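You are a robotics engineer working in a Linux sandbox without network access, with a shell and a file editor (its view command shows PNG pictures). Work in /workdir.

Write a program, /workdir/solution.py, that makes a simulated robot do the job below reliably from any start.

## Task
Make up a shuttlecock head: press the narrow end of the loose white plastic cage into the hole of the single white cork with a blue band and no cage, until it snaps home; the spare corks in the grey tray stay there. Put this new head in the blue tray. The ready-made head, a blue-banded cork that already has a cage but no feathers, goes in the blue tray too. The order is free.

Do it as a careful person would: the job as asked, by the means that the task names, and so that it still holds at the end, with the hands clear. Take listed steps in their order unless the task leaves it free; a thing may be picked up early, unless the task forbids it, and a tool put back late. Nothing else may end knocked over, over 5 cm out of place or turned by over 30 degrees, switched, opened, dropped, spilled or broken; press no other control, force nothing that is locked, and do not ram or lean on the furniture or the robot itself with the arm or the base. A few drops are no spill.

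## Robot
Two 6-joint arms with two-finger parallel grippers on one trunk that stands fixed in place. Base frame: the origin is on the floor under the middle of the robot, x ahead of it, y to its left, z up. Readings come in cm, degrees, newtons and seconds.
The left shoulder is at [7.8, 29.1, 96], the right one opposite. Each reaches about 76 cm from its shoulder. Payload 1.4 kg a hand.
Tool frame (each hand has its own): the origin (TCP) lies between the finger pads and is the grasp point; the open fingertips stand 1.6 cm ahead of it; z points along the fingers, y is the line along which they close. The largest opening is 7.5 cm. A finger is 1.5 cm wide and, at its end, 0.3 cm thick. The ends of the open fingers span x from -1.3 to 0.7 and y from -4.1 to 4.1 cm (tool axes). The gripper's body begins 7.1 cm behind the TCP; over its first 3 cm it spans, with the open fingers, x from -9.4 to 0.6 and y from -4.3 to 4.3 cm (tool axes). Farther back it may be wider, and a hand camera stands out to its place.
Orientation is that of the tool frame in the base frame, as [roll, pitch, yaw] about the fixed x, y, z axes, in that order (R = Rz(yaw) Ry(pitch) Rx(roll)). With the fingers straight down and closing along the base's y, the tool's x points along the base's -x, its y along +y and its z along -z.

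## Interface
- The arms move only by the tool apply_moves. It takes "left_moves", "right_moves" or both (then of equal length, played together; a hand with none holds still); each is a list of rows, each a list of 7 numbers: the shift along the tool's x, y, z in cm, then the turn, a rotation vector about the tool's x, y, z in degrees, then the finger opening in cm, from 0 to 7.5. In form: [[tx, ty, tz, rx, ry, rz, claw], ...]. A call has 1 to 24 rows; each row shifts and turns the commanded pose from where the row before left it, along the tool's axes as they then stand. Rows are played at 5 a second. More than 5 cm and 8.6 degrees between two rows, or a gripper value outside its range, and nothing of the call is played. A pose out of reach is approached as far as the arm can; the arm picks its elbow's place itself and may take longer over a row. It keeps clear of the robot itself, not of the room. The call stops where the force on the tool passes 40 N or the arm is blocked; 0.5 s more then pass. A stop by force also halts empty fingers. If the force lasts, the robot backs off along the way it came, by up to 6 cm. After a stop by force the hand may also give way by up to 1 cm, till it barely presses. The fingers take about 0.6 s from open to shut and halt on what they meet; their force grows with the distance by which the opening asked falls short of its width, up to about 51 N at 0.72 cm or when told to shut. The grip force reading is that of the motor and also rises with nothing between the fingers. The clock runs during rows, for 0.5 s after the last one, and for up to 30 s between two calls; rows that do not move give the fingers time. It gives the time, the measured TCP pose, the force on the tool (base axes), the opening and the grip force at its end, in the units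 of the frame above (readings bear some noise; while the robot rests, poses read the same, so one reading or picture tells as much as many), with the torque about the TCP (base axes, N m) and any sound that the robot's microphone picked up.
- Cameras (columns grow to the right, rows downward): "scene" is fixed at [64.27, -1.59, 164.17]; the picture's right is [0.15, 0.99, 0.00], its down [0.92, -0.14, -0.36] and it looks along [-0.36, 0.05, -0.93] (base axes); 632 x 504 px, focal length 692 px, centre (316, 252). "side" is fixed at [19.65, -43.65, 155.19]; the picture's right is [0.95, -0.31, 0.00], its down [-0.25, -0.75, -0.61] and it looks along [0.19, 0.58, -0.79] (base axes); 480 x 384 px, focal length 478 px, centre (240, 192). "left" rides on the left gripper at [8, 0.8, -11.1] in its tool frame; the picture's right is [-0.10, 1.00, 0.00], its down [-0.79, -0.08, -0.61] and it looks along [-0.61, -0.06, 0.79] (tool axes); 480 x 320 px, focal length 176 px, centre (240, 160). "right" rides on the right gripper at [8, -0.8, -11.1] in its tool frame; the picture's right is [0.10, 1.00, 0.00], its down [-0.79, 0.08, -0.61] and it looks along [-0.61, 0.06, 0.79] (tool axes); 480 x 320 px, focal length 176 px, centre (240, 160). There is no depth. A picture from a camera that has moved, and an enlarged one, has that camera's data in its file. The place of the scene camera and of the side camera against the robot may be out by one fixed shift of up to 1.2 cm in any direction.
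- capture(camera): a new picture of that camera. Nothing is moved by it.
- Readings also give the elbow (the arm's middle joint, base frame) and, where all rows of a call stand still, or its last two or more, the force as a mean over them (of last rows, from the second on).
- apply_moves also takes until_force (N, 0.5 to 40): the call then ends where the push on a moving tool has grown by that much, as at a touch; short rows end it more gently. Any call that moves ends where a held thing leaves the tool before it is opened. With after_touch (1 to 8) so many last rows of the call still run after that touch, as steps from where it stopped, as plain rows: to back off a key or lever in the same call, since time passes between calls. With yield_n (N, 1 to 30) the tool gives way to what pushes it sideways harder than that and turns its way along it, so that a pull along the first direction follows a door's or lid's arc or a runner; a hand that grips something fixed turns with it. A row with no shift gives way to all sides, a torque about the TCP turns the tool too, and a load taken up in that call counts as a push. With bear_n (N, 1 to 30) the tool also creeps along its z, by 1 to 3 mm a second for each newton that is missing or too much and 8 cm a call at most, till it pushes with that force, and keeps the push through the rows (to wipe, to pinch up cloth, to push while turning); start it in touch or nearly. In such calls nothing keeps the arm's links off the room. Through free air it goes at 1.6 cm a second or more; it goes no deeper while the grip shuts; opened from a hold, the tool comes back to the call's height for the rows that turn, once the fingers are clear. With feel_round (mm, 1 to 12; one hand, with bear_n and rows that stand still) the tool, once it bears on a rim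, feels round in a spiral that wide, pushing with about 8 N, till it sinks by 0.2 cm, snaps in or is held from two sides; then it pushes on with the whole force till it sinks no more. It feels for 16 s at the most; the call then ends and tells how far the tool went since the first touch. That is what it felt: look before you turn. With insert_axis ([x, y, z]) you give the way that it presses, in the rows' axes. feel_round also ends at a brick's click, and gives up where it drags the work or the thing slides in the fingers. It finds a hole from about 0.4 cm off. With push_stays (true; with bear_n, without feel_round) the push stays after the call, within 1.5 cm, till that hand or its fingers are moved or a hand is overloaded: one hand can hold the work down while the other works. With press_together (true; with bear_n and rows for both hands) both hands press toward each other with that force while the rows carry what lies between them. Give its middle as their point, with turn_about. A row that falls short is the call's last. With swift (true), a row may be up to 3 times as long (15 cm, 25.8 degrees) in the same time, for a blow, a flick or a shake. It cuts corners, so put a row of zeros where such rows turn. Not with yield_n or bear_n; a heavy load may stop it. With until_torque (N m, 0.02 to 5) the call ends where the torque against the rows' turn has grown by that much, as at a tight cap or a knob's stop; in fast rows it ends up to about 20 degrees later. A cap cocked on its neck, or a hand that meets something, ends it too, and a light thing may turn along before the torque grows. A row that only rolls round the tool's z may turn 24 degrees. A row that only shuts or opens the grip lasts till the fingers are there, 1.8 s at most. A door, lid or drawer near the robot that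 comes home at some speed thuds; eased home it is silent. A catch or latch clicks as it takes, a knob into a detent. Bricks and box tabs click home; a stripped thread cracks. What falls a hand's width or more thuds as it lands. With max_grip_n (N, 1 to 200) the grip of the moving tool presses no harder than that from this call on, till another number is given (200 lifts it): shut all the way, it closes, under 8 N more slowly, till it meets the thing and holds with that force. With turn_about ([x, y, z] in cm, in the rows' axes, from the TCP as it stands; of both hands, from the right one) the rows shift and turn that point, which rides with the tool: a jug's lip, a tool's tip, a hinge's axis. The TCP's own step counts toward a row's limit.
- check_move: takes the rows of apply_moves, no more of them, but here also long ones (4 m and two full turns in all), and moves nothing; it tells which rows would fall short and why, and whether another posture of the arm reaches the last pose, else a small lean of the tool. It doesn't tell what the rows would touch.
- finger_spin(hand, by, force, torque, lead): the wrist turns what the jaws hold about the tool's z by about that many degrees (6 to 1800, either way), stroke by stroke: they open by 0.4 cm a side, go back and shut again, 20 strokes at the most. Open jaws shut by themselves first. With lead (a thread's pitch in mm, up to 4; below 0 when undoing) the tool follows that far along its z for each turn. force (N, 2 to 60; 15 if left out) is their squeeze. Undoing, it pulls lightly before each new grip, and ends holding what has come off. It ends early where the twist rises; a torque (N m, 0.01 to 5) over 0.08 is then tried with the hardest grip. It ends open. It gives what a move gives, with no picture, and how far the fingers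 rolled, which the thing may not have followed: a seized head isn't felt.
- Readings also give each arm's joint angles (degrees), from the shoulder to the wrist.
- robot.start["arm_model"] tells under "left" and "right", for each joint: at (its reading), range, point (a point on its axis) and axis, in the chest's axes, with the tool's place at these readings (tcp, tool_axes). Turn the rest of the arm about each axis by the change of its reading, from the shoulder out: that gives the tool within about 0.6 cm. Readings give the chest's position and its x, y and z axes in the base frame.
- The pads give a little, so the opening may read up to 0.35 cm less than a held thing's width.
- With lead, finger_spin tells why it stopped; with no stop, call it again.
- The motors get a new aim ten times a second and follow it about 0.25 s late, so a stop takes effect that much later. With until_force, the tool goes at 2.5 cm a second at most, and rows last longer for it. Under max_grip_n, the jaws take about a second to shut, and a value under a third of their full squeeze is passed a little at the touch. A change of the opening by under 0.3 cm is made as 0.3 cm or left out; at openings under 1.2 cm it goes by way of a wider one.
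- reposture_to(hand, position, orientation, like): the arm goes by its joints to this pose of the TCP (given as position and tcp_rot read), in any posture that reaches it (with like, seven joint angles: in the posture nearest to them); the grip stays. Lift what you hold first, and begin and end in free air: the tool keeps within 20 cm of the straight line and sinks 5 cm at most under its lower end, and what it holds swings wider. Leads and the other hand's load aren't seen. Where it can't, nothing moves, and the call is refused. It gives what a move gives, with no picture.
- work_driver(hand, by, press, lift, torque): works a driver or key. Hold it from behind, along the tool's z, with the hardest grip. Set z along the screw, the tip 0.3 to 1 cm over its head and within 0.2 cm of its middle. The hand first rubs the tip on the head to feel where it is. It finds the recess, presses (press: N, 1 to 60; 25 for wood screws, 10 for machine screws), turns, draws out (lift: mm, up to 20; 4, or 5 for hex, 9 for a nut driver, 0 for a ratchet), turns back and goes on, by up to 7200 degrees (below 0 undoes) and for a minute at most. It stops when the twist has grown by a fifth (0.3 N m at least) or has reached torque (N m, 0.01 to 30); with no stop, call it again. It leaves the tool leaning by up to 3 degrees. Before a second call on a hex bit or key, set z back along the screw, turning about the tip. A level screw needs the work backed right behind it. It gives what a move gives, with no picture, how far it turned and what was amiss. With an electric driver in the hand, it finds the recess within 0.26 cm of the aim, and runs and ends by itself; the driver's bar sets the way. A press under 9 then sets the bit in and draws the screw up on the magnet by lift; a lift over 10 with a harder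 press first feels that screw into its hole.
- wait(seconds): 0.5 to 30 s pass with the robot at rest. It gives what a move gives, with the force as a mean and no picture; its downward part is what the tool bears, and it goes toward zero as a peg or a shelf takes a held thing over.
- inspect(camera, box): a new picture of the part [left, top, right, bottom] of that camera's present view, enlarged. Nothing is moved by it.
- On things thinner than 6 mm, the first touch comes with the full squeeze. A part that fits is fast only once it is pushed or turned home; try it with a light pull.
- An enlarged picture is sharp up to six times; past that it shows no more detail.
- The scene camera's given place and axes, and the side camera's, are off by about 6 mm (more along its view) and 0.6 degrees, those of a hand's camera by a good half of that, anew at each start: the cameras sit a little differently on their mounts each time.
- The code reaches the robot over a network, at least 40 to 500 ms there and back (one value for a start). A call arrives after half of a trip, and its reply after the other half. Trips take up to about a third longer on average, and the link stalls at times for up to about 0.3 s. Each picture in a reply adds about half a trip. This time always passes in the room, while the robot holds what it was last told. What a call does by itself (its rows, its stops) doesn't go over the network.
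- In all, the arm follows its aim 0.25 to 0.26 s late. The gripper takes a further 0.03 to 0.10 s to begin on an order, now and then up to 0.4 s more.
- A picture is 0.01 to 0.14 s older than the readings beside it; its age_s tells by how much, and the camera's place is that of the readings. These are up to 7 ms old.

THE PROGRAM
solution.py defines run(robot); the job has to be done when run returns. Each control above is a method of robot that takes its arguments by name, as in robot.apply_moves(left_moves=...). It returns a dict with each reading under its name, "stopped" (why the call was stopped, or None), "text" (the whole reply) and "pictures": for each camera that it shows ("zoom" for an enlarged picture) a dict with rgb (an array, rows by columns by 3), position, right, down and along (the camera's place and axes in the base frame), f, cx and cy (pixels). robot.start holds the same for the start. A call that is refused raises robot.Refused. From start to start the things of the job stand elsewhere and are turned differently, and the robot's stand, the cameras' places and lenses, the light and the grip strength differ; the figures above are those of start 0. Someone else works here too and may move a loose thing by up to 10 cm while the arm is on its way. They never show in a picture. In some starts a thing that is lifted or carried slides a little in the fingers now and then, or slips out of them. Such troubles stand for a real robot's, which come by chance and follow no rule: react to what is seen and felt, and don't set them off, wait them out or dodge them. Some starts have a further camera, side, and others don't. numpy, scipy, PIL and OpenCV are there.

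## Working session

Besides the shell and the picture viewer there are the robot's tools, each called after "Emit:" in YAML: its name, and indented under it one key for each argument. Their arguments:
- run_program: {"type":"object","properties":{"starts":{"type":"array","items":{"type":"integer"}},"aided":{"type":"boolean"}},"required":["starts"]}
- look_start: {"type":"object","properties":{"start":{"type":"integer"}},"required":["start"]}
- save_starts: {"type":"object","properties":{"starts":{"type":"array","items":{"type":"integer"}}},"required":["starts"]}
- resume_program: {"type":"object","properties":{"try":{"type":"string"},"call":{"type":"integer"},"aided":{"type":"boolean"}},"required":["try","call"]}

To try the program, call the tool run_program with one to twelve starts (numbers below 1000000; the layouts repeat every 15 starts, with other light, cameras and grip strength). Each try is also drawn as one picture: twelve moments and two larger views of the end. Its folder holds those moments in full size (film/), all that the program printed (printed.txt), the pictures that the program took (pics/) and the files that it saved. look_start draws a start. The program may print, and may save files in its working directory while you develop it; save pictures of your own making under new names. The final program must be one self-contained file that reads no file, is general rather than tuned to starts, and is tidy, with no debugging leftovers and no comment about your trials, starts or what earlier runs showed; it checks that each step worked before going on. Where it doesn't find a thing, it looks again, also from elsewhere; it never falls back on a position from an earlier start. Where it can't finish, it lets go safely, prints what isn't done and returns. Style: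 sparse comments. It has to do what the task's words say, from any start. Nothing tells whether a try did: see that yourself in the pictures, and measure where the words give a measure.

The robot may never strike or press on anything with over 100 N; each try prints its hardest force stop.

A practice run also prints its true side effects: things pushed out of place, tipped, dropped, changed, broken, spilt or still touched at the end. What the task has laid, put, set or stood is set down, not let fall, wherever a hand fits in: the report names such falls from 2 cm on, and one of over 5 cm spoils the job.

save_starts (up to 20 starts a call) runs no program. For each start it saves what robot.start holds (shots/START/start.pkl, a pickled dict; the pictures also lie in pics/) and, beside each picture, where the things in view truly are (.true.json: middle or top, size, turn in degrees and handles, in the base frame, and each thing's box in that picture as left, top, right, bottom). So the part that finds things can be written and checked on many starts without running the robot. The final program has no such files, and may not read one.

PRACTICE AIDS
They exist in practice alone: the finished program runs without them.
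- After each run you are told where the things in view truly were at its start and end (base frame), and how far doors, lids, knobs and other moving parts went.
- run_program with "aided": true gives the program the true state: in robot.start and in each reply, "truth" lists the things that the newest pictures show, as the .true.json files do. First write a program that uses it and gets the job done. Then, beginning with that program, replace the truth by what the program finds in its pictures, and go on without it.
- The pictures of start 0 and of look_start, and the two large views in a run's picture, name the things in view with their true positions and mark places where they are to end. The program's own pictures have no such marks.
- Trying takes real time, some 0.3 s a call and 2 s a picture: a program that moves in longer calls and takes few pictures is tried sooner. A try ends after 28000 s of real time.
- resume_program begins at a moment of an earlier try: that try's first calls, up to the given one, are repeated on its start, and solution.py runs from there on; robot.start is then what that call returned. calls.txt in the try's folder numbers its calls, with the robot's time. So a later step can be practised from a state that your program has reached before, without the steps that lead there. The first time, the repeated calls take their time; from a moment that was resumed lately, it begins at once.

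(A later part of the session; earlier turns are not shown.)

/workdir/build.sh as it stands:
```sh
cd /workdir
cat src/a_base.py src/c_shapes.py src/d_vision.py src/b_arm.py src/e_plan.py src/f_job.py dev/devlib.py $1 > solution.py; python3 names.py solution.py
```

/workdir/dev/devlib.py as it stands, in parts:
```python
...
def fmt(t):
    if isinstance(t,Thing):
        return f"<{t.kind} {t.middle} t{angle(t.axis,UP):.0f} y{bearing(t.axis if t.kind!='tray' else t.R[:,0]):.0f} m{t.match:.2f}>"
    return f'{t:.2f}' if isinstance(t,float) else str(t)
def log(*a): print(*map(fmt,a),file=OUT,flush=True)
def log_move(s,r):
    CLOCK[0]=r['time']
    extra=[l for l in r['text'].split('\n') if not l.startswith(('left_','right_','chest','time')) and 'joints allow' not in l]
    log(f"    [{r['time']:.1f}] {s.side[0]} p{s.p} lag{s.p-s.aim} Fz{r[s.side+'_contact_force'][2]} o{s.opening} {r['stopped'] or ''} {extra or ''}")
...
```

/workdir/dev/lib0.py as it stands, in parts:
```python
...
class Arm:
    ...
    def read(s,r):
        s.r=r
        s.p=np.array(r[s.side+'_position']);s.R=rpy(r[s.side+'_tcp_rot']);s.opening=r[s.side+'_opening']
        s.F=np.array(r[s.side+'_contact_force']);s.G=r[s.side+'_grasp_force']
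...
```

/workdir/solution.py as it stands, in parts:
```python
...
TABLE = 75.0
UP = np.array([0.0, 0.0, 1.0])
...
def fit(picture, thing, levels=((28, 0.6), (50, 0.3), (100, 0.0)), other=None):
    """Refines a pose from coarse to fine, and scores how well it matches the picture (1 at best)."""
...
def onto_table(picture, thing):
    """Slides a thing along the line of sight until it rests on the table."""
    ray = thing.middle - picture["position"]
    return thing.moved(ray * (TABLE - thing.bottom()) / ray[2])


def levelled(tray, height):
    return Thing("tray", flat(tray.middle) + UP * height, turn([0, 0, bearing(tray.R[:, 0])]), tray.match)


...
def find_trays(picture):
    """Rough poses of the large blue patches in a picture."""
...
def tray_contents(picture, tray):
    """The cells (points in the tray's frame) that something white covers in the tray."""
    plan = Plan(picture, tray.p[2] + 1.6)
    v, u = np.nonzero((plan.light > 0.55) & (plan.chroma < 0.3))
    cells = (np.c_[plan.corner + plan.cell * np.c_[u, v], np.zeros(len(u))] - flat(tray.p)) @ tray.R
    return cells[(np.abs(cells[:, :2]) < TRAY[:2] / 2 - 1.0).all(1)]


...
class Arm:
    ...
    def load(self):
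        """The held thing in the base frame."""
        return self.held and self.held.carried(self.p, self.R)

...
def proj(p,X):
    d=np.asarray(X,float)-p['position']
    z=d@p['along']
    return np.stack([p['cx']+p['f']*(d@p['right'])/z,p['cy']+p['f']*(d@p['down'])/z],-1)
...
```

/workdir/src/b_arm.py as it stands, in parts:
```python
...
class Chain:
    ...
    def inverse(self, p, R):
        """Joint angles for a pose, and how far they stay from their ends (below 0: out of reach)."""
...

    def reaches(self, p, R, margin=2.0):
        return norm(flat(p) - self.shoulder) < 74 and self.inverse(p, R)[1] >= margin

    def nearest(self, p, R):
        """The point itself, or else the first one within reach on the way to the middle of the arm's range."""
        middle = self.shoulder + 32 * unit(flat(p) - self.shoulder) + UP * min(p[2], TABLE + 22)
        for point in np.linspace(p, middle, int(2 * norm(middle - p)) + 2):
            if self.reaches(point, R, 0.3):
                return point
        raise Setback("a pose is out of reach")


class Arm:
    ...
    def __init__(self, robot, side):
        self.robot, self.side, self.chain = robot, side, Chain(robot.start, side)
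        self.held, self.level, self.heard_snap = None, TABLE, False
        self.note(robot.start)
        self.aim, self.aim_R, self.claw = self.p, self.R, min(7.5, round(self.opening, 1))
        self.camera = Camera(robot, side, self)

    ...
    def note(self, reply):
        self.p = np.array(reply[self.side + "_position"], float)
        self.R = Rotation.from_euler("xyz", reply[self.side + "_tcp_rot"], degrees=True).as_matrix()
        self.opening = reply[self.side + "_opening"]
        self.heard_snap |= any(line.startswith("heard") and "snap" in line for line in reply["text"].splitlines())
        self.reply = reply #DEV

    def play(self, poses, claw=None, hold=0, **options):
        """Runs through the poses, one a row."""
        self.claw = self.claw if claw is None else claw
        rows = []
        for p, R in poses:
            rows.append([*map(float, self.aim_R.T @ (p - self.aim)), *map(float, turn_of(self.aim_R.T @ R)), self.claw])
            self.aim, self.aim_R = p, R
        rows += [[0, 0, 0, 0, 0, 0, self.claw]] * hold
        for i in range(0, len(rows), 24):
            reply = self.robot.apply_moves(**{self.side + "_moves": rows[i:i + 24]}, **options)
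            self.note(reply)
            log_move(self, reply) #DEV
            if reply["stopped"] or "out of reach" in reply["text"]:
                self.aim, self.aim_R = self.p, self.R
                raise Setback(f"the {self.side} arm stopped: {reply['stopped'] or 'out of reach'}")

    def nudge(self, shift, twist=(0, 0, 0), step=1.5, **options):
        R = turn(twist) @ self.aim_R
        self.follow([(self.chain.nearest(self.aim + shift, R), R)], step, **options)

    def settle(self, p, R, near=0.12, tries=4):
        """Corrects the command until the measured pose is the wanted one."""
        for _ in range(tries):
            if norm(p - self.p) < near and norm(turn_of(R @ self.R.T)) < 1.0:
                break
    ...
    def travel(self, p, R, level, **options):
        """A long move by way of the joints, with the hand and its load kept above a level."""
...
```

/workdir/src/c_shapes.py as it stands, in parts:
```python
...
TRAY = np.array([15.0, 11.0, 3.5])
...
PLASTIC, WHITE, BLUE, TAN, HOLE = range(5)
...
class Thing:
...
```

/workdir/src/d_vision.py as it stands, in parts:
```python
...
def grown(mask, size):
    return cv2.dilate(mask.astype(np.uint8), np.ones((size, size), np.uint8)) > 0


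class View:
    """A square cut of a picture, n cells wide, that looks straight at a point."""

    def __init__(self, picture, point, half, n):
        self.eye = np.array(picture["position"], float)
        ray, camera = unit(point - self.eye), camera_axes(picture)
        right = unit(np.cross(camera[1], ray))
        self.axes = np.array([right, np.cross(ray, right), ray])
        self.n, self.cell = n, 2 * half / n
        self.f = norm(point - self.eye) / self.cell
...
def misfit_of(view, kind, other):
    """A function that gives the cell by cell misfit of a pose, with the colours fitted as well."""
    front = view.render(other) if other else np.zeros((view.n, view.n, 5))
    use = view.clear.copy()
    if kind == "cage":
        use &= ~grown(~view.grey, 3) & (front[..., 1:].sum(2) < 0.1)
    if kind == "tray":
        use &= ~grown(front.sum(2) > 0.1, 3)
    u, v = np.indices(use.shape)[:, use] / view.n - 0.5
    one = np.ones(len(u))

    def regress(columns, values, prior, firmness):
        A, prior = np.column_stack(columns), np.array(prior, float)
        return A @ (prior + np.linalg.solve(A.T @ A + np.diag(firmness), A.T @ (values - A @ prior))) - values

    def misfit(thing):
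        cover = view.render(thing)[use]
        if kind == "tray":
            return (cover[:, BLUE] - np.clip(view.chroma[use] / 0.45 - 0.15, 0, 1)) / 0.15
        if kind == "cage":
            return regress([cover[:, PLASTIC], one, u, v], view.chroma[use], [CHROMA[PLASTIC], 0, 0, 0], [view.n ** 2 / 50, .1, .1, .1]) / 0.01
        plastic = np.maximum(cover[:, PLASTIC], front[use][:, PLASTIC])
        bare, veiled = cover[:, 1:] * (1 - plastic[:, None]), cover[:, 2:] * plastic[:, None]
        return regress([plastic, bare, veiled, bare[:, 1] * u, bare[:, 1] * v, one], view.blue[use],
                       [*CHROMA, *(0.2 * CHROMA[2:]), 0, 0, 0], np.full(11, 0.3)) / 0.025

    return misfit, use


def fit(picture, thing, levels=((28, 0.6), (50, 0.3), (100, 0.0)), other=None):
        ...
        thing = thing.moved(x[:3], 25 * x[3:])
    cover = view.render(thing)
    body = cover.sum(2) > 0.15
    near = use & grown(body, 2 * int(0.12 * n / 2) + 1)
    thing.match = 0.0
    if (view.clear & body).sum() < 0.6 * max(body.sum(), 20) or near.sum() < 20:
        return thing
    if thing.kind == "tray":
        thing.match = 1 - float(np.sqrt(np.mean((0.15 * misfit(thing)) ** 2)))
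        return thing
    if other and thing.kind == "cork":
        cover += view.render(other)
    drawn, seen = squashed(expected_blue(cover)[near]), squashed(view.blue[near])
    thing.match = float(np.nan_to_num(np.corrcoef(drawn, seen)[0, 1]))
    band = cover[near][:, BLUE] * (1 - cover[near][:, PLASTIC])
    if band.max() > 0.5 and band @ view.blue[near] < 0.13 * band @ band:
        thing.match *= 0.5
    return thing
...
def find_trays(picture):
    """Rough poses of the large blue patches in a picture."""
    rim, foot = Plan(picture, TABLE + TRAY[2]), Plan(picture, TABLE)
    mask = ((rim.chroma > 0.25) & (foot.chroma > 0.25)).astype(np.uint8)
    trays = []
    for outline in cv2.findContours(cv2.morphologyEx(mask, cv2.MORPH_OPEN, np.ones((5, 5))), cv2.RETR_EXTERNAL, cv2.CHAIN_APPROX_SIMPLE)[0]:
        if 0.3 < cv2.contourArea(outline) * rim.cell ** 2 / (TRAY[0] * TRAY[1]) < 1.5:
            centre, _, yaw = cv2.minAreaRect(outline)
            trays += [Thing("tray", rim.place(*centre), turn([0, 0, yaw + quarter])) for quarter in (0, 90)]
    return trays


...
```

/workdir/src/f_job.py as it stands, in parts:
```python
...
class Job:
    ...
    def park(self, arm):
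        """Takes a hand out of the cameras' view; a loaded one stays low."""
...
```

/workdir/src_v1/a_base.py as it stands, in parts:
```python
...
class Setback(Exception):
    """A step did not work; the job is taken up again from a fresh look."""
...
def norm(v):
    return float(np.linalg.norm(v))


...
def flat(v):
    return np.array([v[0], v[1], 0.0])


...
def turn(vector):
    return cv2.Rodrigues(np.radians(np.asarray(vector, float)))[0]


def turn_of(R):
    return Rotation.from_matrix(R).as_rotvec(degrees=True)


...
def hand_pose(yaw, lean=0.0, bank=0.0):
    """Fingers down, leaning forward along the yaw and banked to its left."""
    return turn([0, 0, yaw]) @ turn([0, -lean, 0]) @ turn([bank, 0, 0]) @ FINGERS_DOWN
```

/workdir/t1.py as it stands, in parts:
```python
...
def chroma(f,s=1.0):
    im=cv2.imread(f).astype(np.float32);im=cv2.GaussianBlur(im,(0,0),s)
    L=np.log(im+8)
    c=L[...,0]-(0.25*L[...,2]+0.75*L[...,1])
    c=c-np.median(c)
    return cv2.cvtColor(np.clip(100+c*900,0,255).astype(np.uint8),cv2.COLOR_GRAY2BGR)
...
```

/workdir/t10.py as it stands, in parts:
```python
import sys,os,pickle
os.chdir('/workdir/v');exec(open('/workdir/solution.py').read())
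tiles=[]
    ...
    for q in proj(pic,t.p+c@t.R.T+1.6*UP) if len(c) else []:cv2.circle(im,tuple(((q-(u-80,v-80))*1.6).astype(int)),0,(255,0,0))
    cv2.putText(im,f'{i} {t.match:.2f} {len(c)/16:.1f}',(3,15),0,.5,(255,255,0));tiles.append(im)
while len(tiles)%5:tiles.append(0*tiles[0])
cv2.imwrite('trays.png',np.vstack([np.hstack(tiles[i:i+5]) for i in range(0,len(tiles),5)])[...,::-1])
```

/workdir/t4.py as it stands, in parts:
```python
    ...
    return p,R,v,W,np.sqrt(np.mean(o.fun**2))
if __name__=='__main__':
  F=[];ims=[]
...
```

View /workdir/v/two.png

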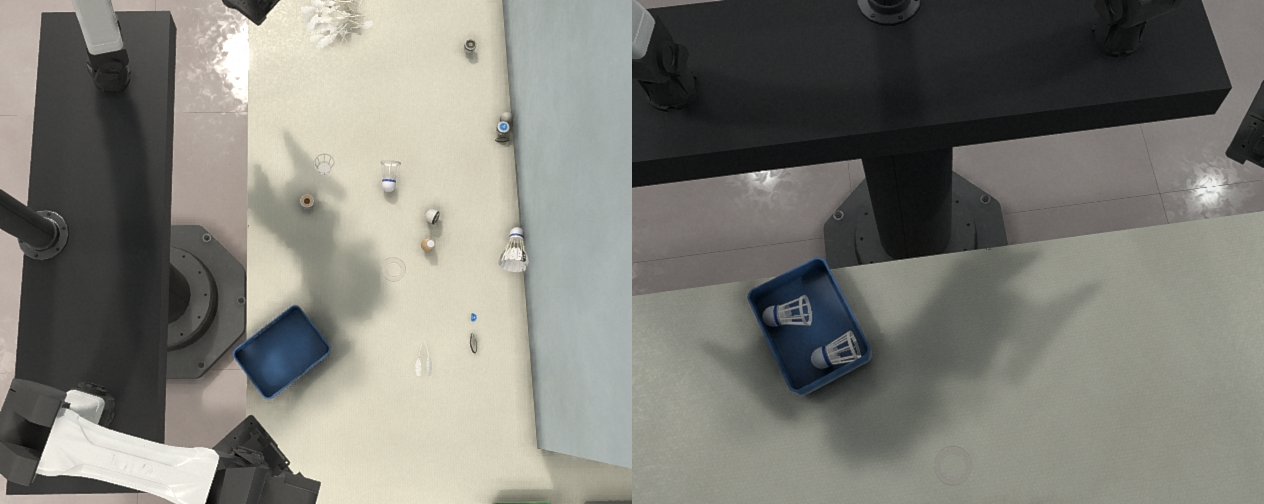

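```bash
cd /workdir && cat > t11.py <<'E'
import sys,os,pickle,json,glob
os.chdir('/workdir/v');exec(open('/workdir/solution.py').read())
def loadpic(path):
    j=json.load(open(path.replace('.png','.json')))
    d={k:(np.array(v) if isinstance(v,list) else v) for k,v in j.items()}
    d['rgb']=cv2.imread(path)[...,::-1].copy();return d
if __name__=='__main__':
  tiles=[]
  for path in sys.argv[1:]:
    pic=loadpic('/workdir/'+path)
    tr=sorted([fit(pic,t,((40,2),(70,1))) for t in find_trays(pic)],key=lambda t:-t.match)
    print(path,*map(fmt,tr))
    t=levelled(onto_table(pic,tr[0]),TABLE);c=tray_contents(pic,t)
    u,v=proj(pic,t.middle).astype(int);im=np.pad(pic['rgb'],((80,80),(80,80),(0,0)))[v:v+160,u:u+160].copy()
    im=cv2.resize(im,None,fx=2,fy=2)
    for q in proj(pic,t.p+c@t.R.T+1.6*UP) if len(c) else []:cv2.circle(im,tuple(((q-(u-80,v-80))*2).astype(int)),0,(255,0,0))
    for z in (0,3.5):
        cs=np.array([[a*7.5,b*5.5,z] for a,b in((1,1),(1,-1),(-1,-1),(-1,1))])@t.R.T+t.p
        cv2.polylines(im,[((proj(pic,cs)-(u-80,v-80))*2).astype(np.int32)],True,(0,255,0))
    cv2.putText(im,f'{t.match:.2f} {len(c)/16:.1f}',(3,15),0,.5,(255,255,0));tiles.append(im)
  while len(tiles)%4:tiles.append(0*tiles[0])
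  cv2.imwrite('trays.png',np.vstack([np.hstack(tiles[i:i+4]) for i in range(0,len(tiles),4)])[...,::-1])
E
cat runs/018_start3/pics/004_scene.json | head -30; python3 t11.py $(ls runs/018_start3/pics/*_scene.png runs/018_start0/pics/*_scene.png); grep -A12 'tray' shots/3/pics/000_scene.true.json | head -60
```

```text
{"position": [42.3, -29.65, 203.38], "right": [1.0, -0.0036, 0.0], "down": [-0.0036, -0.9792, -0.2028], "along": [0.0007, 0.2028, -0.9792], "f": 692.4, "cx": 316.0, "cy": 252.0, "age_s": 0.074}runs/018_start0/pics/000_scene.png <tray [ 36.81 -16.08  75.9 ] t2 y20 m0.93> <tray [ 42.06 -14.13  90.16] t63 y89 m0.85>
runs/018_start0/pics/004_scene.png <tray [ 36.7  -16.16  75.37] t4 y20 m0.94> <tray [ 40.54 -15.1   84.33] t61 y106 m0.81>
runs/018_start0/pics/053_scene.png <tray [ 37.46 -16.21  74.94] t4 y20 m0.84> <tray [ 34.21 -18.46  52.76] t3 y115 m0.67>
runs/018_start0/pics/103_scene.png <tray [ 37.47 -16.21  74.96] t4 y20 m0.84> <tray [ 34.23 -18.45  52.81] t3 y116 m0.67>
runs/018_start0/pics/198_scene.png <tray [ 37.33 -16.3   74.62] t5 y20 m0.77> <tray [ 31.46 -19.88  59.34] t40 y113 m0.69>
runs/018_start3/pics/000_scene.png <tray [ 36.02 -21.66  74.26] t0 y38 m0.94> <tray [ 35.54 -20.57  94.78] t2 y128 m0.00>
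runs/018_start3/pics/004_scene.png <tray [ 36.06 -21.7   72.75] t2 y36 m0.92> <tray [ 36.92 -23.27 102.87] t65 y134 m0.91>
runs/018_start3/pics/021_scene.png <tray [ 36.06 -21.7   72.72] t2 y36 m0.92> <tray [ 36.68 -23.02  98.27] t63 y139 m0.89>
runs/018_start3/pics/039_scene.png <tray [ 36.06 -21.7   72.83] t2 y36 m0.92> <tray [ 36.92 -23.26 102.85] t65 y134 m0.91>
runs/018_start3/pics/056_scene.png <tray [ 36.9  -23.22 102.14] t65 y134 m0.93> <tray [ 36.05 -21.7   72.78] t2 y37 m0.92>
runs/018_start3/pics/075_scene.png <tray [ 36.91 -23.22 102.26] t65 y134 m0.93> <tray [ 36.05 -21.71  72.82] t2 y37 m0.92>
{"time_s": 0.0, "things": [{"name": "blue-banded cork", "centre": [41.6, 8.1, 76.1], "size": [2.6, 2.6, 2.3], "yaw": 46.0, "tilt": 0, "foot_top_z": [75.0, 77.3], "box": [300, 194, 314, 209]}, {"name": "heads tray", "centre": [36.7, -20.3, 76.7], "size": [15.0, 11.0, 3.5], "yaw": 37.0, "tilt": 0, "foot_top_z": [75.0, 78.5], "box": [233, 305, 331, 399]}, {"name": "head cork", "centre": [57.3, 11.1, 76.3], "size": [2.6, 2.6, 2.3], "yaw": 84.0, "tilt": 81, "foot_top_z": [74.8, 77.7], "box": [382, 179, 396, 192]}, {"name": "stalk frame", "centre": [45.0, 15.0, 77.0], "size": [3.9, 3.9, 4.0], "yaw": -90.0, "tilt": 0, "foot_top_z": [75.0, 79.0], "box": [314, 153, 335, 175]}, {"name": "stalk frame", "centre": [57.6, 13.7, 76.6], "size": [3.9, 3.9, 4.0], "yaw": 84.0, "tilt": 81, "foot_top_z": [74.4, 78.9], "box": [381, 160, 401, 180]}, {"name": "clear tape roll", "centre": [57.7, -5.2, 75.7], "size": [4.6, 4.6, 1.4], "yaw": -90.0, "tilt": 0, "foot_top_z": [75.0, 76.4], "box": [381, 257, 406, 282]}, {"name": "feather", "centre": [46.7, 43.0, 76.1], "size": [7.2, 1.7, 0.5], "yaw": -140.0, "tilt": 14, "foot_top_z": [75.0, 77.2], "box": [316, 24, 343, 50]}, {"name": "feather", "centre":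 [47.7, 43.1, 76.2], "size": [6.9, 1.6, 0.4], "yaw": -145.0, "tilt": 17, "foot_top_z": [75.0, 77.4], "box": [320, 23, 348, 47]}, {"name": "feather", "centre": [61.9, -22.0, 75.2], "size": [5.8, 1.2, 0.5], "yaw": -98.0, "tilt": 14, "foot_top_z": [74.8, 75.6], "box": [415, 345, 422, 376]}, {"name": "feather", "centre": [46.0, 43.3, 75.2], "size": [6.9, 1.7, 0.4], "yaw": -170.0, "tilt": 6, "foot_top_z": [74.9, 75.5], "box": [310, 34, 340, 43]}, {"name": "feather", "centre": [46.2, 45.0, 75.2], "size": [6.8, 1.7, 0.5], "yaw": -172.0, "tilt": 12, "foot_top_z": [74.8, 75.7], "box": [311, 27, 327, 35]}, {"name": "feather", "centre": [63.5, -21.7, 75.3], "size": [6.4, 1.2, 0.6], "yaw": -85.0, "tilt": 20, "foot_top_z": [74.8, 75.7], "box": [424, 341, 432, 376]}, {"name": "black-banded cork", "centre": [65.4, 5.1, 76.2], "size": [2.6, 2.6, 2.3], "yaw": -31.0, "tilt": 78, "foot_top_z": [74.7, 77.7], "box": [425, 209, 440, 225]}, {"name": "feather", "centre": [50.0, 43.8, 75.9], "size": [6.5, 1.6, 0.5], "yaw": 173.0, "tilt": 2, "foot_top_z": [75.6, 76.2], "box": [330, 29, 361, 35]}, {"name": "cork band", "centre": [66.1, 4.6, 76.4], "size": [2.7, 2.7, 0.4], "yaw": -31.0, "tilt": 78, "foot_top_z": [75.0, 77.8], "box": [432, 211, 439, 225]}, {"name": "feather", "centre": [44.1, 47.5, 76.1], "size": [7.2, 1.7, 0.6], "yaw": -122.0, "tilt": 17, "foot_top_z": [74.9, 77.3], "box": [306, 1, 326, 32]}]}
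```

View /workdir/v/trays.png

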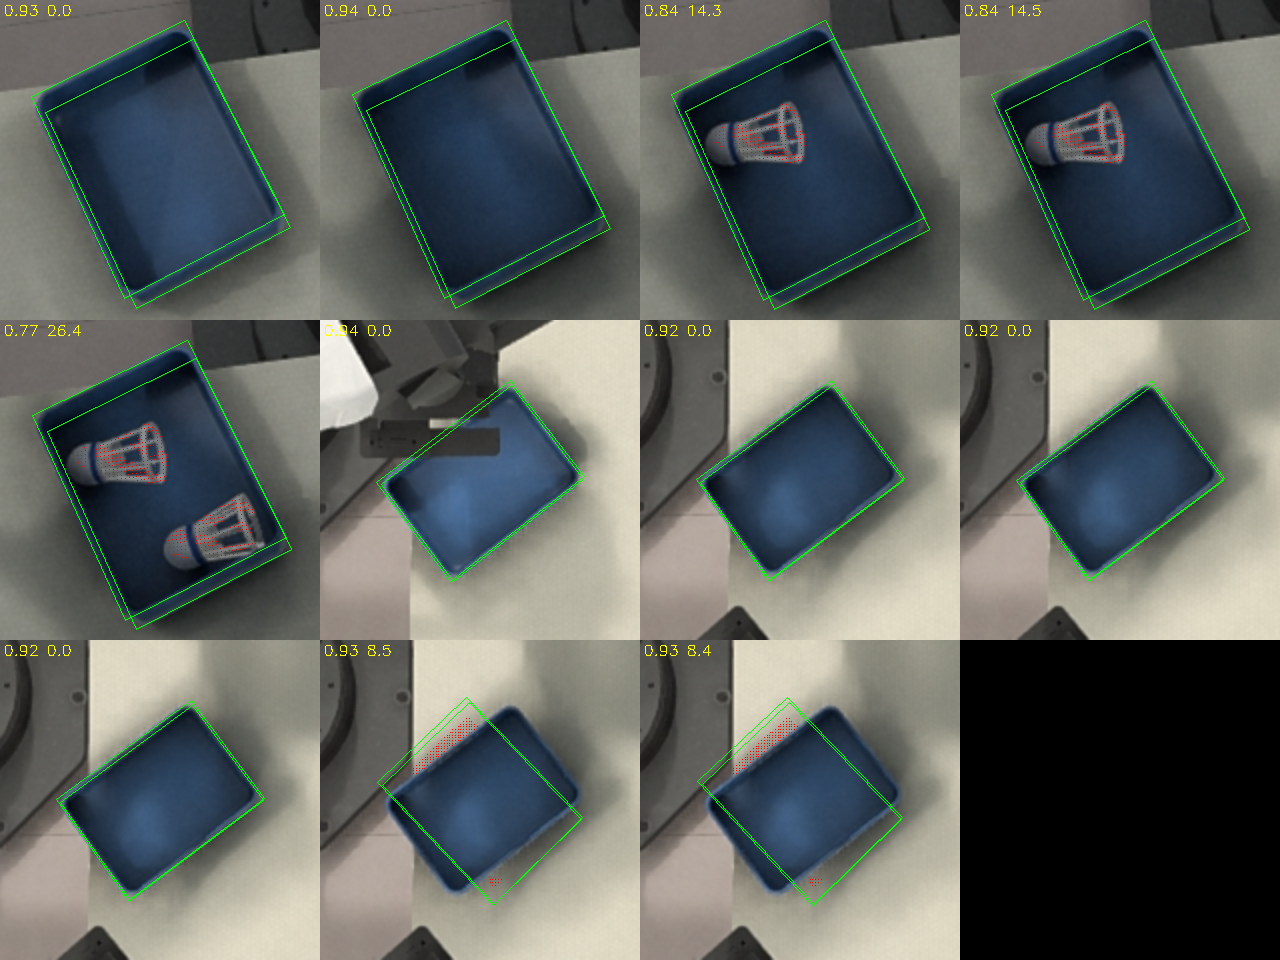

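```bash
cd /workdir && awk '/tray plan/{c++} c>=1&&c<=2' runs/018_start0/log.txt | head -50 | cut -c1-200; cat runs/018_start0/printed.txt | tail -30 | cut -c1-300
```

```text
  tray plan (array([ 35.39, -15.1 ,  77.26]), array([-15.69, -15.69, -89.  ]), np.float64(1.1872614163455482))
    [35.0] l p[57.59 20.51 81.68] lag[-0.3   0.16 -0.95] Fz-1.9 o3.76  
    [40.0] l p[ 35.48 -14.67  81.87] lag[ 0.09  0.43 -0.74] Fz-1.8 o3.76  
      truth: blue [52.7, 9.5, 76.1] y122 t0; head [36.0, -18.4, 82.1] y-116 t98; stal [35.9, -15.8, 81.7] y-116 t98; stal [45.0, 20.0, 77.0] y-90 t0
  held <head [ 2.35  0.35 -6.53] t149 y-6 m0.00> grip at [ 3.62  0.23 -8.62] 12 spin 5.93 o 3.76
  tray by hand <tray [ 37.03 -17.32  77.06] t1 y19 m0.95> shift [-0.28 -1.45 -0.16]
  tray plan [ 35.12 -16.55  77.32] [-15.69 -15.69 -89.  ] 1.20
    [46.4] l p[ 35.42 -16.41  82.14] lag[0.3  0.14 0.32] Fz-0.5 o3.76  
    [48.2] l p[ 35.18 -16.72  79.49] lag[ 0.36 -0.02  1.  ] Fz1.6 o3.76  
    [49.2] l p[ 35.17 -16.74  79.24] lag[ 0.36 -0.04  0.99] Fz1.8 o3.76  
    [50.5] l p[ 35.12 -16.7   78.54] lag[ 0.3  -0.02  0.54] Fz0.5 o3.76  
    [51.5] l p[ 35.03 -16.7   78.42] lag[ 0.2  -0.01  0.67] Fz0.4 o3.76  
    [52.5] l p[ 35.02 -16.65  78.13] lag[0.13 0.05 0.63] Fz1.2 o3.76  
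    [53.4] l p[ 35.01 -16.58  77.77] lag[0.05 0.15 0.52] Fz0.4 o3.76  
    [54.4] l p[ 35.14 -16.84  77.71] lag[ 0.11 -0.05  0.72] Fz1.6 o3.76  
    [55.4] l p[ 35.15 -16.83  77.66] lag[ 0.11 -0.11  0.91] Fz2.3 o3.76  
    [56.4] l p[ 35.21 -16.77  77.62] lag[ 0.17 -0.11  1.12] Fz3.1 o3.76  
    [57.4] l p[ 35.2  -16.8   77.63] lag[ 0.19 -0.17  1.37] Fz2.6 o3.76  
  touched True above nominal 0.31
    [58.4] l p[ 35.24 -16.76  77.63] lag[ 0.24 -0.13  0.97] Fz2.4 o3.76  
    [60.1] l p[ 35.24 -16.8   77.65] lag[ 0.24 -0.17  0.99] Fz2.2 o4.26  
    [61.6] l p[ 35.24 -16.8   77.65] lag[ 0.24 -0.17  0.99] Fz2.6 o5.58  
    [63.6] l p[ 34.91 -16.38  81.69] lag[-0.1   0.25 -0.97] Fz-1.6 o5.58  
    [64.9] l p[ 35.22 -16.84  85.69] lag[ 0.17 -0.21  0.69] Fz-0.4 o5.58  
    [70.6] l p[38.8  35.24 94.7 ] lag[ 8.31 -6.15 -2.3 ] Fz0.6 o7.46  
    [72.4] l p[30.81 41.25 96.87] lag[ 0.32 -0.14 -0.13] Fz1.3 o7.46  
      truth: blue [52.7, 9.5, 76.1] y122 t0; head [36.1, -20.6, 76.7] y86 t82
  candidate scene <cork [53.09  9.72 76.58] t0 y148 m0.98>
  candidate scene <cage [45.32 20.36 77.12] t1 y143 m0.98>
  candidate scene <head [28.11 46.86 76.53] t82 y-95 m-0.02>
SURVEY <cork [53.09  9.72 76.58] t0 y148 m0.98> <cage [45.32 20.36 77.12] t1 y143 m0.98> <tray [ 38.16 -15.83  77.  ] t0 y20 m0.84> area 14.31
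    [81.3] l p[52.82 10.1  84.82] lag[ 0.18 -0.01  0.26] Fz-0.6 o7.46  
      truth: blue [52.7, 9.5, 76.1] y122 t0; head [36.1, -20.6, 76.7] y86 t82; stal [45.0, 20.0, 77.0] y-90 t0
  closer <cork [53.13  9.22 76.97] t2 y-145 m0.99>
    [84.4] l p[52.99  9.65 81.03] lag[0.14 0.2  0.35] Fz0.4 o4.46  
  track <cork [52.98  9.13 76.91] t2 y-159 m0.99> shift [-0.15 -0.09 -0.06]
    [86.1] l p[52.61  9.47 79.65] lag[-0.09  0.21 -0.6 ] Fz-0.4 o4.46  
    [87.1] l p[52.74  9.44 80.07] lag[-0.18  0.27 -0.7 ] Fz-2.0 o4.46  
    [88.6] l p[53.12  9.22 79.18] lag[-0.02  0.16 -0.11] Fz-0.2 o4.46  
  track <cork [52.79  9.23 76.92] t2 y-149 m0.99> shift [-0.18  0.1   0.01]
    [90.8] l p[52.73  9.41 77.32] lag[-0.08  0.14 -0.18] Fz0.2 o4.46  
    [94.3] l p[52.72  9.4  77.18] lag[-0.09  0.13 -0.32] Fz-0.7 o2.61  
  picked; level 75.34 mount [array([-0.01,  0.02,  0.09])]
    [95.5] l p[52.55  9.52 79.1 ] lag[-0.26  0.25 -1.  ] Fz-1.3 o2.61  
      truth: blue [52.6, 9.5, 78.2] y121 t0; head [36.1, -20.6, 76.7] y86 t82; stal [45.0, 20.0, 77.0] y-90 t0
  held <cork [-0.14 -0.01  0.24] t179 y159 m0.98> grip at [-0.15 -0.01  0.09] 1 spin 14.13 o 2.61
    [99.8] l p[41.04 11.4  79.1 ] lag[-0.01  0.26 -0.45] Fz0.7 o2.61  
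      truth: blue [41.0, 11.5, 78.2] y115 t2; head [36.1, -20.6, 76.7] y86 t82; stal [45.0, 20.0, 77.0] y-90 t0; stal [36.1, -18.0, 77.1] y86 t82
  held <cork [-0.15 -0.02  0.24] t179 y156 m0.98> grip at [-0.15 -0.02  0.09] 1 spin 14.13 o 2.61
    [101.5] l p[41.02 11.09 79.06] lag[-0.    0.14 -0.49] Fz-2.3 o2.61  
END laid 2 in tray 2 area 26.375 snapped True t 247.8 cpu 44
```

View /workdir/runs/018_start0/film.png

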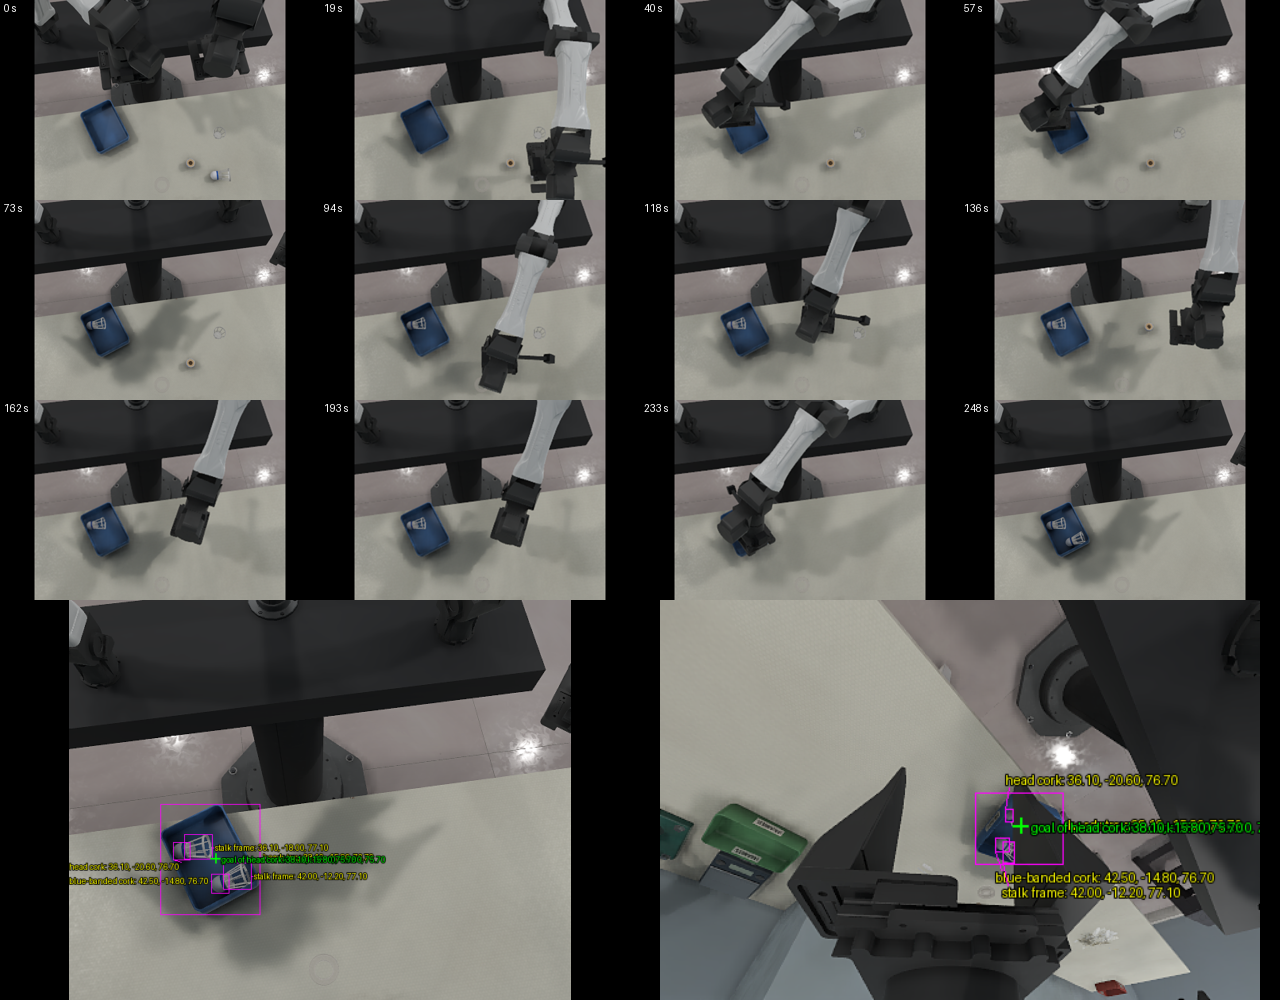

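```bash
cd /workdir && ls runs/018_start0/pics/*_left.png; grep -n "capture" runs/018_start0/calls.txt | head -20; grep -o '"name": "heads tray"[^}]*' shots/0/pics/000_scene.true.json
```

```text
runs/018_start0/pics/000_left.png
runs/018_start0/pics/010_left.png
runs/018_start0/pics/029_left.png
runs/018_start0/pics/059_left.png
runs/018_start0/pics/107_left.png
runs/018_start0/pics/180_left.png
3:3 9.9 s capture
8:8 18.9 s capture
24:24 44.1 s capture
43:43 72.7 s capture
48:48 81.6 s capture
85:85 129.2 s capture
89:89 135.9 s capture
154:154 220.5 s capture
169:169 248.1 s capture
"name": "heads tray", "centre": [37.2, -15.8, 76.7], "size": [15.0, 11.0, 3.5], "yaw": 20.0, "tilt": 0, "foot_top_z": [75.0, 78.5], "box": [115, 251, 240, 389]
```

```bash
cd /workdir && cat > t12.py <<'E'
import sys;sys.argv=sys.argv[:1]
exec(open('/workdir/t11.py').read().split("if __name__")[0])
def box(im,pic,t,col,k=2):
    for z in (0,3.5):
        cs=np.array([[a*7.5,b*5.5,z] for a,b in((1,1),(1,-1),(-1,-1),(-1,1))])@t.R.T+t.p
        cv2.polylines(im,[(proj(pic,cs)*k).astype(np.int32)],True,col)
tiles=[]
for n,tp in (('029',(37.2,-15.8)),('180',(38.1,-15.8))):
    pic=loadpic(f'/workdir/runs/018_start0/pics/{n}_left.png')
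    g=Thing('tray',np.r_[tp,75.],turn([0,0,20]))
    t=fit(pic,g,((30,3),(60,1.5)))
    print(fmt(t),t.axis)
    im=cv2.resize(pic['rgb'],None,fx=2,fy=2);box(im,pic,g,(255,0,0));box(im,pic,t,(0,255,0));tiles.append(im)
cv2.imwrite('two.png',np.vstack(tiles)[...,::-1])
E
python3 t12.py
```

```text
<tray [ 36.97 -17.13  77.14] t8 y21 m0.88> [-0.03 -0.13  0.99]
<tray [ 37.42 -17.02  77.42] t1 y19 m0.86> [ 0.02 -0.01  1.  ]
```

View /workdir/v/two.png

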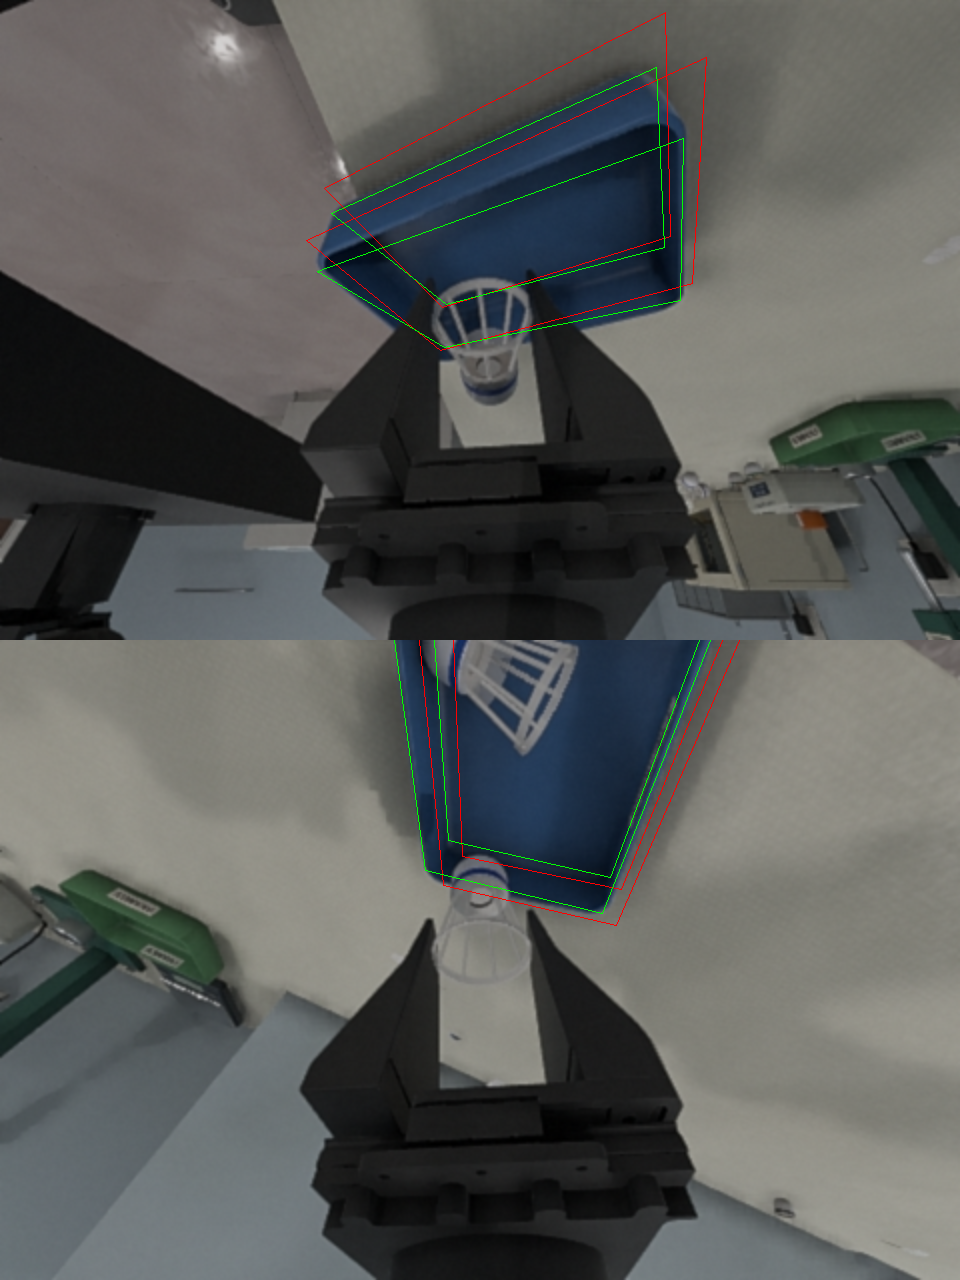

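```bash
cd /workdir && cp -r src src_v2 && python3 - <<'E'
import re
def sub(path,a,b,count=1):
    s=open(path).read()
    assert a in s,(path,a)
    open(path,'w').write(s.replace(a,b,count))
V='src/d_vision.py'
sub(V,'''    if kind == "tray":
        use &= ~grown(front.sum(2) > 0.1, 3)
''','''    if kind == "tray":
        use &= ~grown(front.sum(2) > 0.1, 3)
        outline = np.maximum(np.clip(view.chroma / 0.45 - 0.15, 0, 1), enclosed(view.chroma > 0.3))
''')
sub(V,'''(cover[:, BLUE] - np.clip(view.chroma[use] / 0.45 - 0.15, 0, 1)) / 0.15''','''(cover[:, BLUE] - outline[use]) / 0.15''')
sub(V,'''class View:
''','''def enclosed(mask):
    """The inside of the convex hull of a mask's largest patch."""
    inside = np.zeros(mask.shape, np.uint8)
    patches = cv2.findContours(mask.astype(np.uint8), cv2.RETR_EXTERNAL, cv2.CHAIN_APPROX_SIMPLE)[0]
    if patches:
        cv2.fillConvexPoly(inside, cv2.convexHull(max(patches, key=cv2.contourArea)), 1)
    return ~grown(inside == 0, 3)


class View:
''')
sub(V,'''        thing.match = 1 - float(np.sqrt(np.mean((0.15 * misfit(thing)) ** 2)))
''','''        standing = thing.tilt < 12 and abs(thing.p[2] - TABLE) < 9
        thing.match = standing * (1 - float(np.sqrt(np.mean((0.15 * misfit(thing)) ** 2))))
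''')
sub(V,'''    mask = ((rim.chroma > 0.25) & (foot.chroma > 0.25)).astype(np.uint8)
    trays = []
    for outline in cv2.findContours(cv2.morphologyEx(mask, cv2.MORPH_OPEN, np.ones((5, 5))), cv2.RETR_EXTERNAL, cv2.CHAIN_APPROX_SIMPLE)[0]:
        if 0.3 < cv2.contourArea(outline) * rim.cell ** 2 / (TRAY[0] * TRAY[1]) < 1.5:
''','''    masks = [cv2.morphologyEx((plan.chroma > 0.25).astype(np.uint8), cv2.MORPH_CLOSE, np.ones((15, 15))) for plan in (rim, foot)]
    mask, trays = cv2.morphologyEx(masks[0] & masks[1], cv2.MORPH_OPEN, np.ones((9, 9))), []
    for outline in cv2.findContours(mask, cv2.RETR_EXTERNAL, cv2.CHAIN_APPROX_SIMPLE)[0]:
        if 0.3 < cv2.contourArea(outline) * rim.cell ** 2 / (TRAY[0] * TRAY[1]) < 1.5:
''')
E
bash build.sh; python3 t11.py $(ls runs/018_start3/pics/0[025]*_scene.png runs/018_start0/pics/*_scene.png) $(for i in 1 2 4 5 6 7 8 9 10 11 12 13 14 15 16 17 18 19; do echo shots/$i/pics/000_scene.png; done); python3 t12.py
```

```text
undefined: []
runs/018_start0/pics/000_scene.png <tray [ 36.86 -16.04  76.06] t3 y20 m0.96> <tray [ 41.33 -14.49  87.86] t61 y95 m0.00>
runs/018_start0/pics/004_scene.png <tray [ 36.73 -16.14  75.5 ] t4 y20 m0.96> <tray [ 41.12 -14.63  87.23] t61 y94 m0.00>
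runs/018_start0/pics/053_scene.png <tray [ 37.58 -16.16  75.26] t4 y20 m0.96> <tray [ 41.76 -14.7   86.79] t61 y95 m0.00>
runs/018_start0/pics/103_scene.png <tray [ 37.59 -16.15  75.28] t4 y20 m0.96> <tray [ 41.47 -14.86  85.95] t60 y96 m0.00>
runs/018_start0/pics/198_scene.png <tray [ 37.53 -16.2   75.12] t4 y20 m0.96> <tray [ 38.64 -16.21  75.29] t50 y175 m0.00>
runs/018_start3/pics/000_scene.png <tray [ 36.03 -21.67  74.39] t0 y38 m0.96> <tray [ 34.73 -20.48  84.28] t26 y135 m0.00>
runs/018_start3/pics/004_scene.png <tray [ 36.1  -21.73  73.54] t2 y37 m0.96> <tray [ 35.84 -21.38  68.03] t1 y172 m0.70>
runs/018_start3/pics/021_scene.png <tray [ 36.1  -21.73  73.53] t2 y37 m0.96> <tray [ 37.04 -23.26 104.06] t65 y133 m0.00>
runs/018_start3/pics/056_scene.png <tray [ 36.08 -21.72  73.42] t2 y37 m0.96> <tray [ 37.01 -23.31 104.42] t65 y133 m0.00>
shots/1/pics/000_scene.png <tray [ 47.51 -20.43  74.89] t2 y58 m0.96> <tray [ 46.56 -17.12  97.61] t61 y135 m0.00>
shots/2/pics/000_scene.png <tray [ 38.69 -11.59  74.93] t2 y148 m0.97> <tray [ 38.58 -11.42  74.01] t13 y58 m0.00>
shots/4/pics/000_scene.png <tray [ 39.89 -19.58  76.42] t0 y117 m0.97> <tray [ 40.21 -19.82  72.28] t0 y-3 m0.71>
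shots/5/pics/000_scene.png <tray [ 45.41 -21.03  75.81] t0 y46 m0.96> <tray [ 45.21 -21.14  69.79] t1 y177 m0.68>
shots/6/pics/000_scene.png <tray [ 55.13 -26.8   75.19] t0 y173 m0.96> <tray [ 53.67 -26.23  91.94] t65 y89 m0.00>
shots/7/pics/000_scene.png <tray [ 31.77 -23.08  73.37] t1 y12 m0.96> <tray [ 37.47 -15.21  96.6 ] t15 y105 m0.00>
shots/8/pics/000_scene.png <tray [ 45.94 -22.11  76.04] t0 y175 m0.96> <tray [ 46.82 -23.53  70.19] t39 y23 m0.00>
shots/9/pics/000_scene.png <tray [ 45.25 -14.83  75.78] t0 y161 m0.97> <tray [ 47.52 -16.62  90.91] t67 y69 m0.00>
shots/10/pics/000_scene.png <tray [ 36.68 -14.07  73.17] t7 y117 m0.96> <tray [ 38.89 -14.62  84.  ] t46 y32 m0.00>
shots/11/pics/000_scene.png <tray [ 40.89 -12.92  74.87] t3 y180 m0.97> <tray [ 37.63 -13.4   91.42] t61 y86 m0.00>
shots/12/pics/000_scene.png <tray [ 36.67 -27.13  74.26] t0 y46 m0.96> <tray [ 41.98 -24.61  94.26] t60 y152 m0.00>
shots/13/pics/000_scene.png <tray [ 37.24 -12.74  74.13] t0 y10 m0.96> <tray [ 37.87 -14.74  62.44] t7 y82 m0.00>
shots/14/pics/000_scene.png <tray [ 46.98 -23.14  74.21] t0 y132 m0.96> <tray [ 50.27 -27.93 104.12] t68 y67 m0.00>
shots/15/pics/000_scene.png <tray [ 37.75 -15.71  75.95] t3 y20 m0.96> <tray [ 41.57 -16.13  96.19] t62 y126 m0.00>
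shots/16/pics/000_scene.png <tray [ 47.55 -19.67  75.22] t0 y58 m0.97> <tray [ 47.62 -19.58  70.29] t0 y-162 m0.70>
shots/17/pics/000_scene.png <tray [ 39.65 -15.67  73.86] t0 y149 m0.96> <tray [ 44.41  -7.66 103.83] t51 y57 m0.00>
shots/18/pics/000_scene.png <tray [ 36.12 -20.71  75.91] t1 y38 m0.97> <tray [ 35.62 -22.06  96.64] t67 y154 m0.00>
shots/19/pics/000_scene.png <tray [ 40.37 -20.78  75.92] t0 y117 m0.96> <tray [ 40.46 -21.25  79.39] t51 y47 m0.00>
<tray [ 36.97 -17.12  77.14] t8 y21 m0.93> [-0.03 -0.13  0.99]
<tray [ 37.47 -16.98  77.42] t1 y19 m0.95> [ 0.01 -0.    1.  ]
```

```bash
cd /workdir && python3 - <<'E'
def sub(path,a,b,count=1):
    s=open(path).read()
    assert a in s,(path,a)
    open(path,'w').write(s.replace(a,b,count))
A='src/b_arm.py';P='src/e_plan.py';J='src/f_job.py'
sub(A,'''    def reaches(self, p, R, margin=2.0):
        return norm(flat(p) - self.shoulder) < 74 and self.inverse(p, R)[1] >= margin
''','''    def margin(self, p, R):
        wrist = p + R @ [-4.4, 0, -16.6]
        return self.inverse(p, R)[1] if norm(flat(wrist) - self.shoulder) < 57 else -99.0
''')
sub(A,'if self.reaches(point, R, 0.3):','if self.margin(point, R) > 0.3:')
sub(A,'''        self.held, self.level, self.heard_snap = None, TABLE, False
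''','''        self.held, self.level, self.heard_snap, self.aim_known = None, TABLE, False, False
''')
sub(A,'''        self.claw = self.claw if claw is None else claw
        rows = []
        for p, R in poses:
            rows.append([*map(float, self.aim_R.T @ (p - self.aim)), *map(float, turn_of(self.aim_R.T @ R)), self.claw])
            self.aim, self.aim_R = p, R
        rows += [[0, 0, 0, 0, 0, 0, self.claw]] * hold
        for i in range(0, len(rows), 24):
            reply = self.robot.apply_moves(**{self.side + "_moves": rows[i:i + 24]}, **options)
            self.note(reply)
            log_move(self, reply) #DEV
            if reply["stopped"] or "out of reach" in reply["text"]:
                self.aim, self.aim_R = self.p, self.R
                raise Setback(f"the {self.side} arm stopped: {reply['stopped'] or 'out of reach'}")
''','''        self.claw = self.claw if claw is None else claw
        poses = [(self.aim, self.aim_R), *poses]
        poses += poses[-1:] * hold
        for i in range(0, len(poses) - 1, 24):
            part = poses[i:i + 25]
            rows = [[*map(float, R0.T @ (p - p0)), *map(float, turn_of(R0.T @ R)), self.claw] for (p0, R0), (p, R) in zip(part, part[1:])]
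            reply = self.robot.apply_moves(**{self.side + "_moves": rows}, **options)
            self.note(reply)
            self.aim, self.aim_R = part[-1]
            log_move(self, reply) #DEV
            if reply["stopped"] or "out of reach" in reply["text"]:
                self.aim, self.aim_R, self.aim_known = self.p, self.R, False
                raise Setback(f"the {self.side} arm stopped: {reply['stopped'] or 'out of reach'}")

    def restate_aim(self):
        """Commands the present aim outright, since rows only shift it and a stop leaves it uncertain."""
        angles = Rotation.from_matrix(self.aim_R).as_euler("xyz", degrees=True)
        reply = self.robot.reposture_to(hand=self.side, position=self.aim.tolist(), orientation=angles.tolist(), like=self.joints)
        self.note(reply)
        log_move(self, reply) #DEV
        self.aim_known = not reply["stopped"]
''')
sub(A,'''        self.opening = reply[self.side + "_opening"]
''','''        self.opening, self.joints = reply[self.side + "_opening"], list(reply[self.side + "_joint angles"])
''')
E
cat > dev/e12.py <<'E'


def run(robot):
    job = Job(robot)
    arm = job.arms[0]
    def probe(tag):
        log(tag)
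        for d in ((0,0,2),(0,0,-2),(2,0,0),(-2,0,0),(0,2,0),(0,-2,0)):
            arm.nudge(np.array(d,float),step=0.5)
            log('   ', d, 'lag', arm.p-arm.aim, 'rot', turn_of(arm.R@arm.aim_R.T))
    for a in job.arms: job.park(a)
    probe('parked')
    log(arm.reply['text'])
    arm.restate_aim(); log(arm.reply['text'])
    probe('restated')
    arm.aim = arm.aim + [1,-1,1]; arm.aim_R = turn([2,1,-3]) @ arm.aim_R
    probe('spoilt')
    arm.restate_aim(); log(arm.reply['text'])
    probe('restated')
    arm.travel(np.array([40,22,TABLE+12.]), hand_pose(-10,14), TABLE+8)
    probe('front')
    arm.restate_aim(); log(arm.reply['text'])
    probe('restated')
E
sed -i 's/arm.chain.reaches(\([^()]*\), R, \([0-9.]*\))/arm.chain.margin(\1, R) > \2/g' src/e_plan.py src/f_job.py; grep -n "reaches" src/*.py; bash build.sh dev/e12.py
```

```text
src/e_plan.py:56:    """The grasps of a thing that the arm reaches, the best first."""
src/e_plan.py:75:        if arm.chain.margin(p, R) > 6 and arm.chain.reaches(p + 3 * way_out(R), R, 3):
src/e_plan.py:108:        if wrist < 56 and arm.chain.margin(p, R) > 6 and arm.chain.reaches(p + UP * (5.0 if tray else 2.5), R, 2):
undefined: []
```

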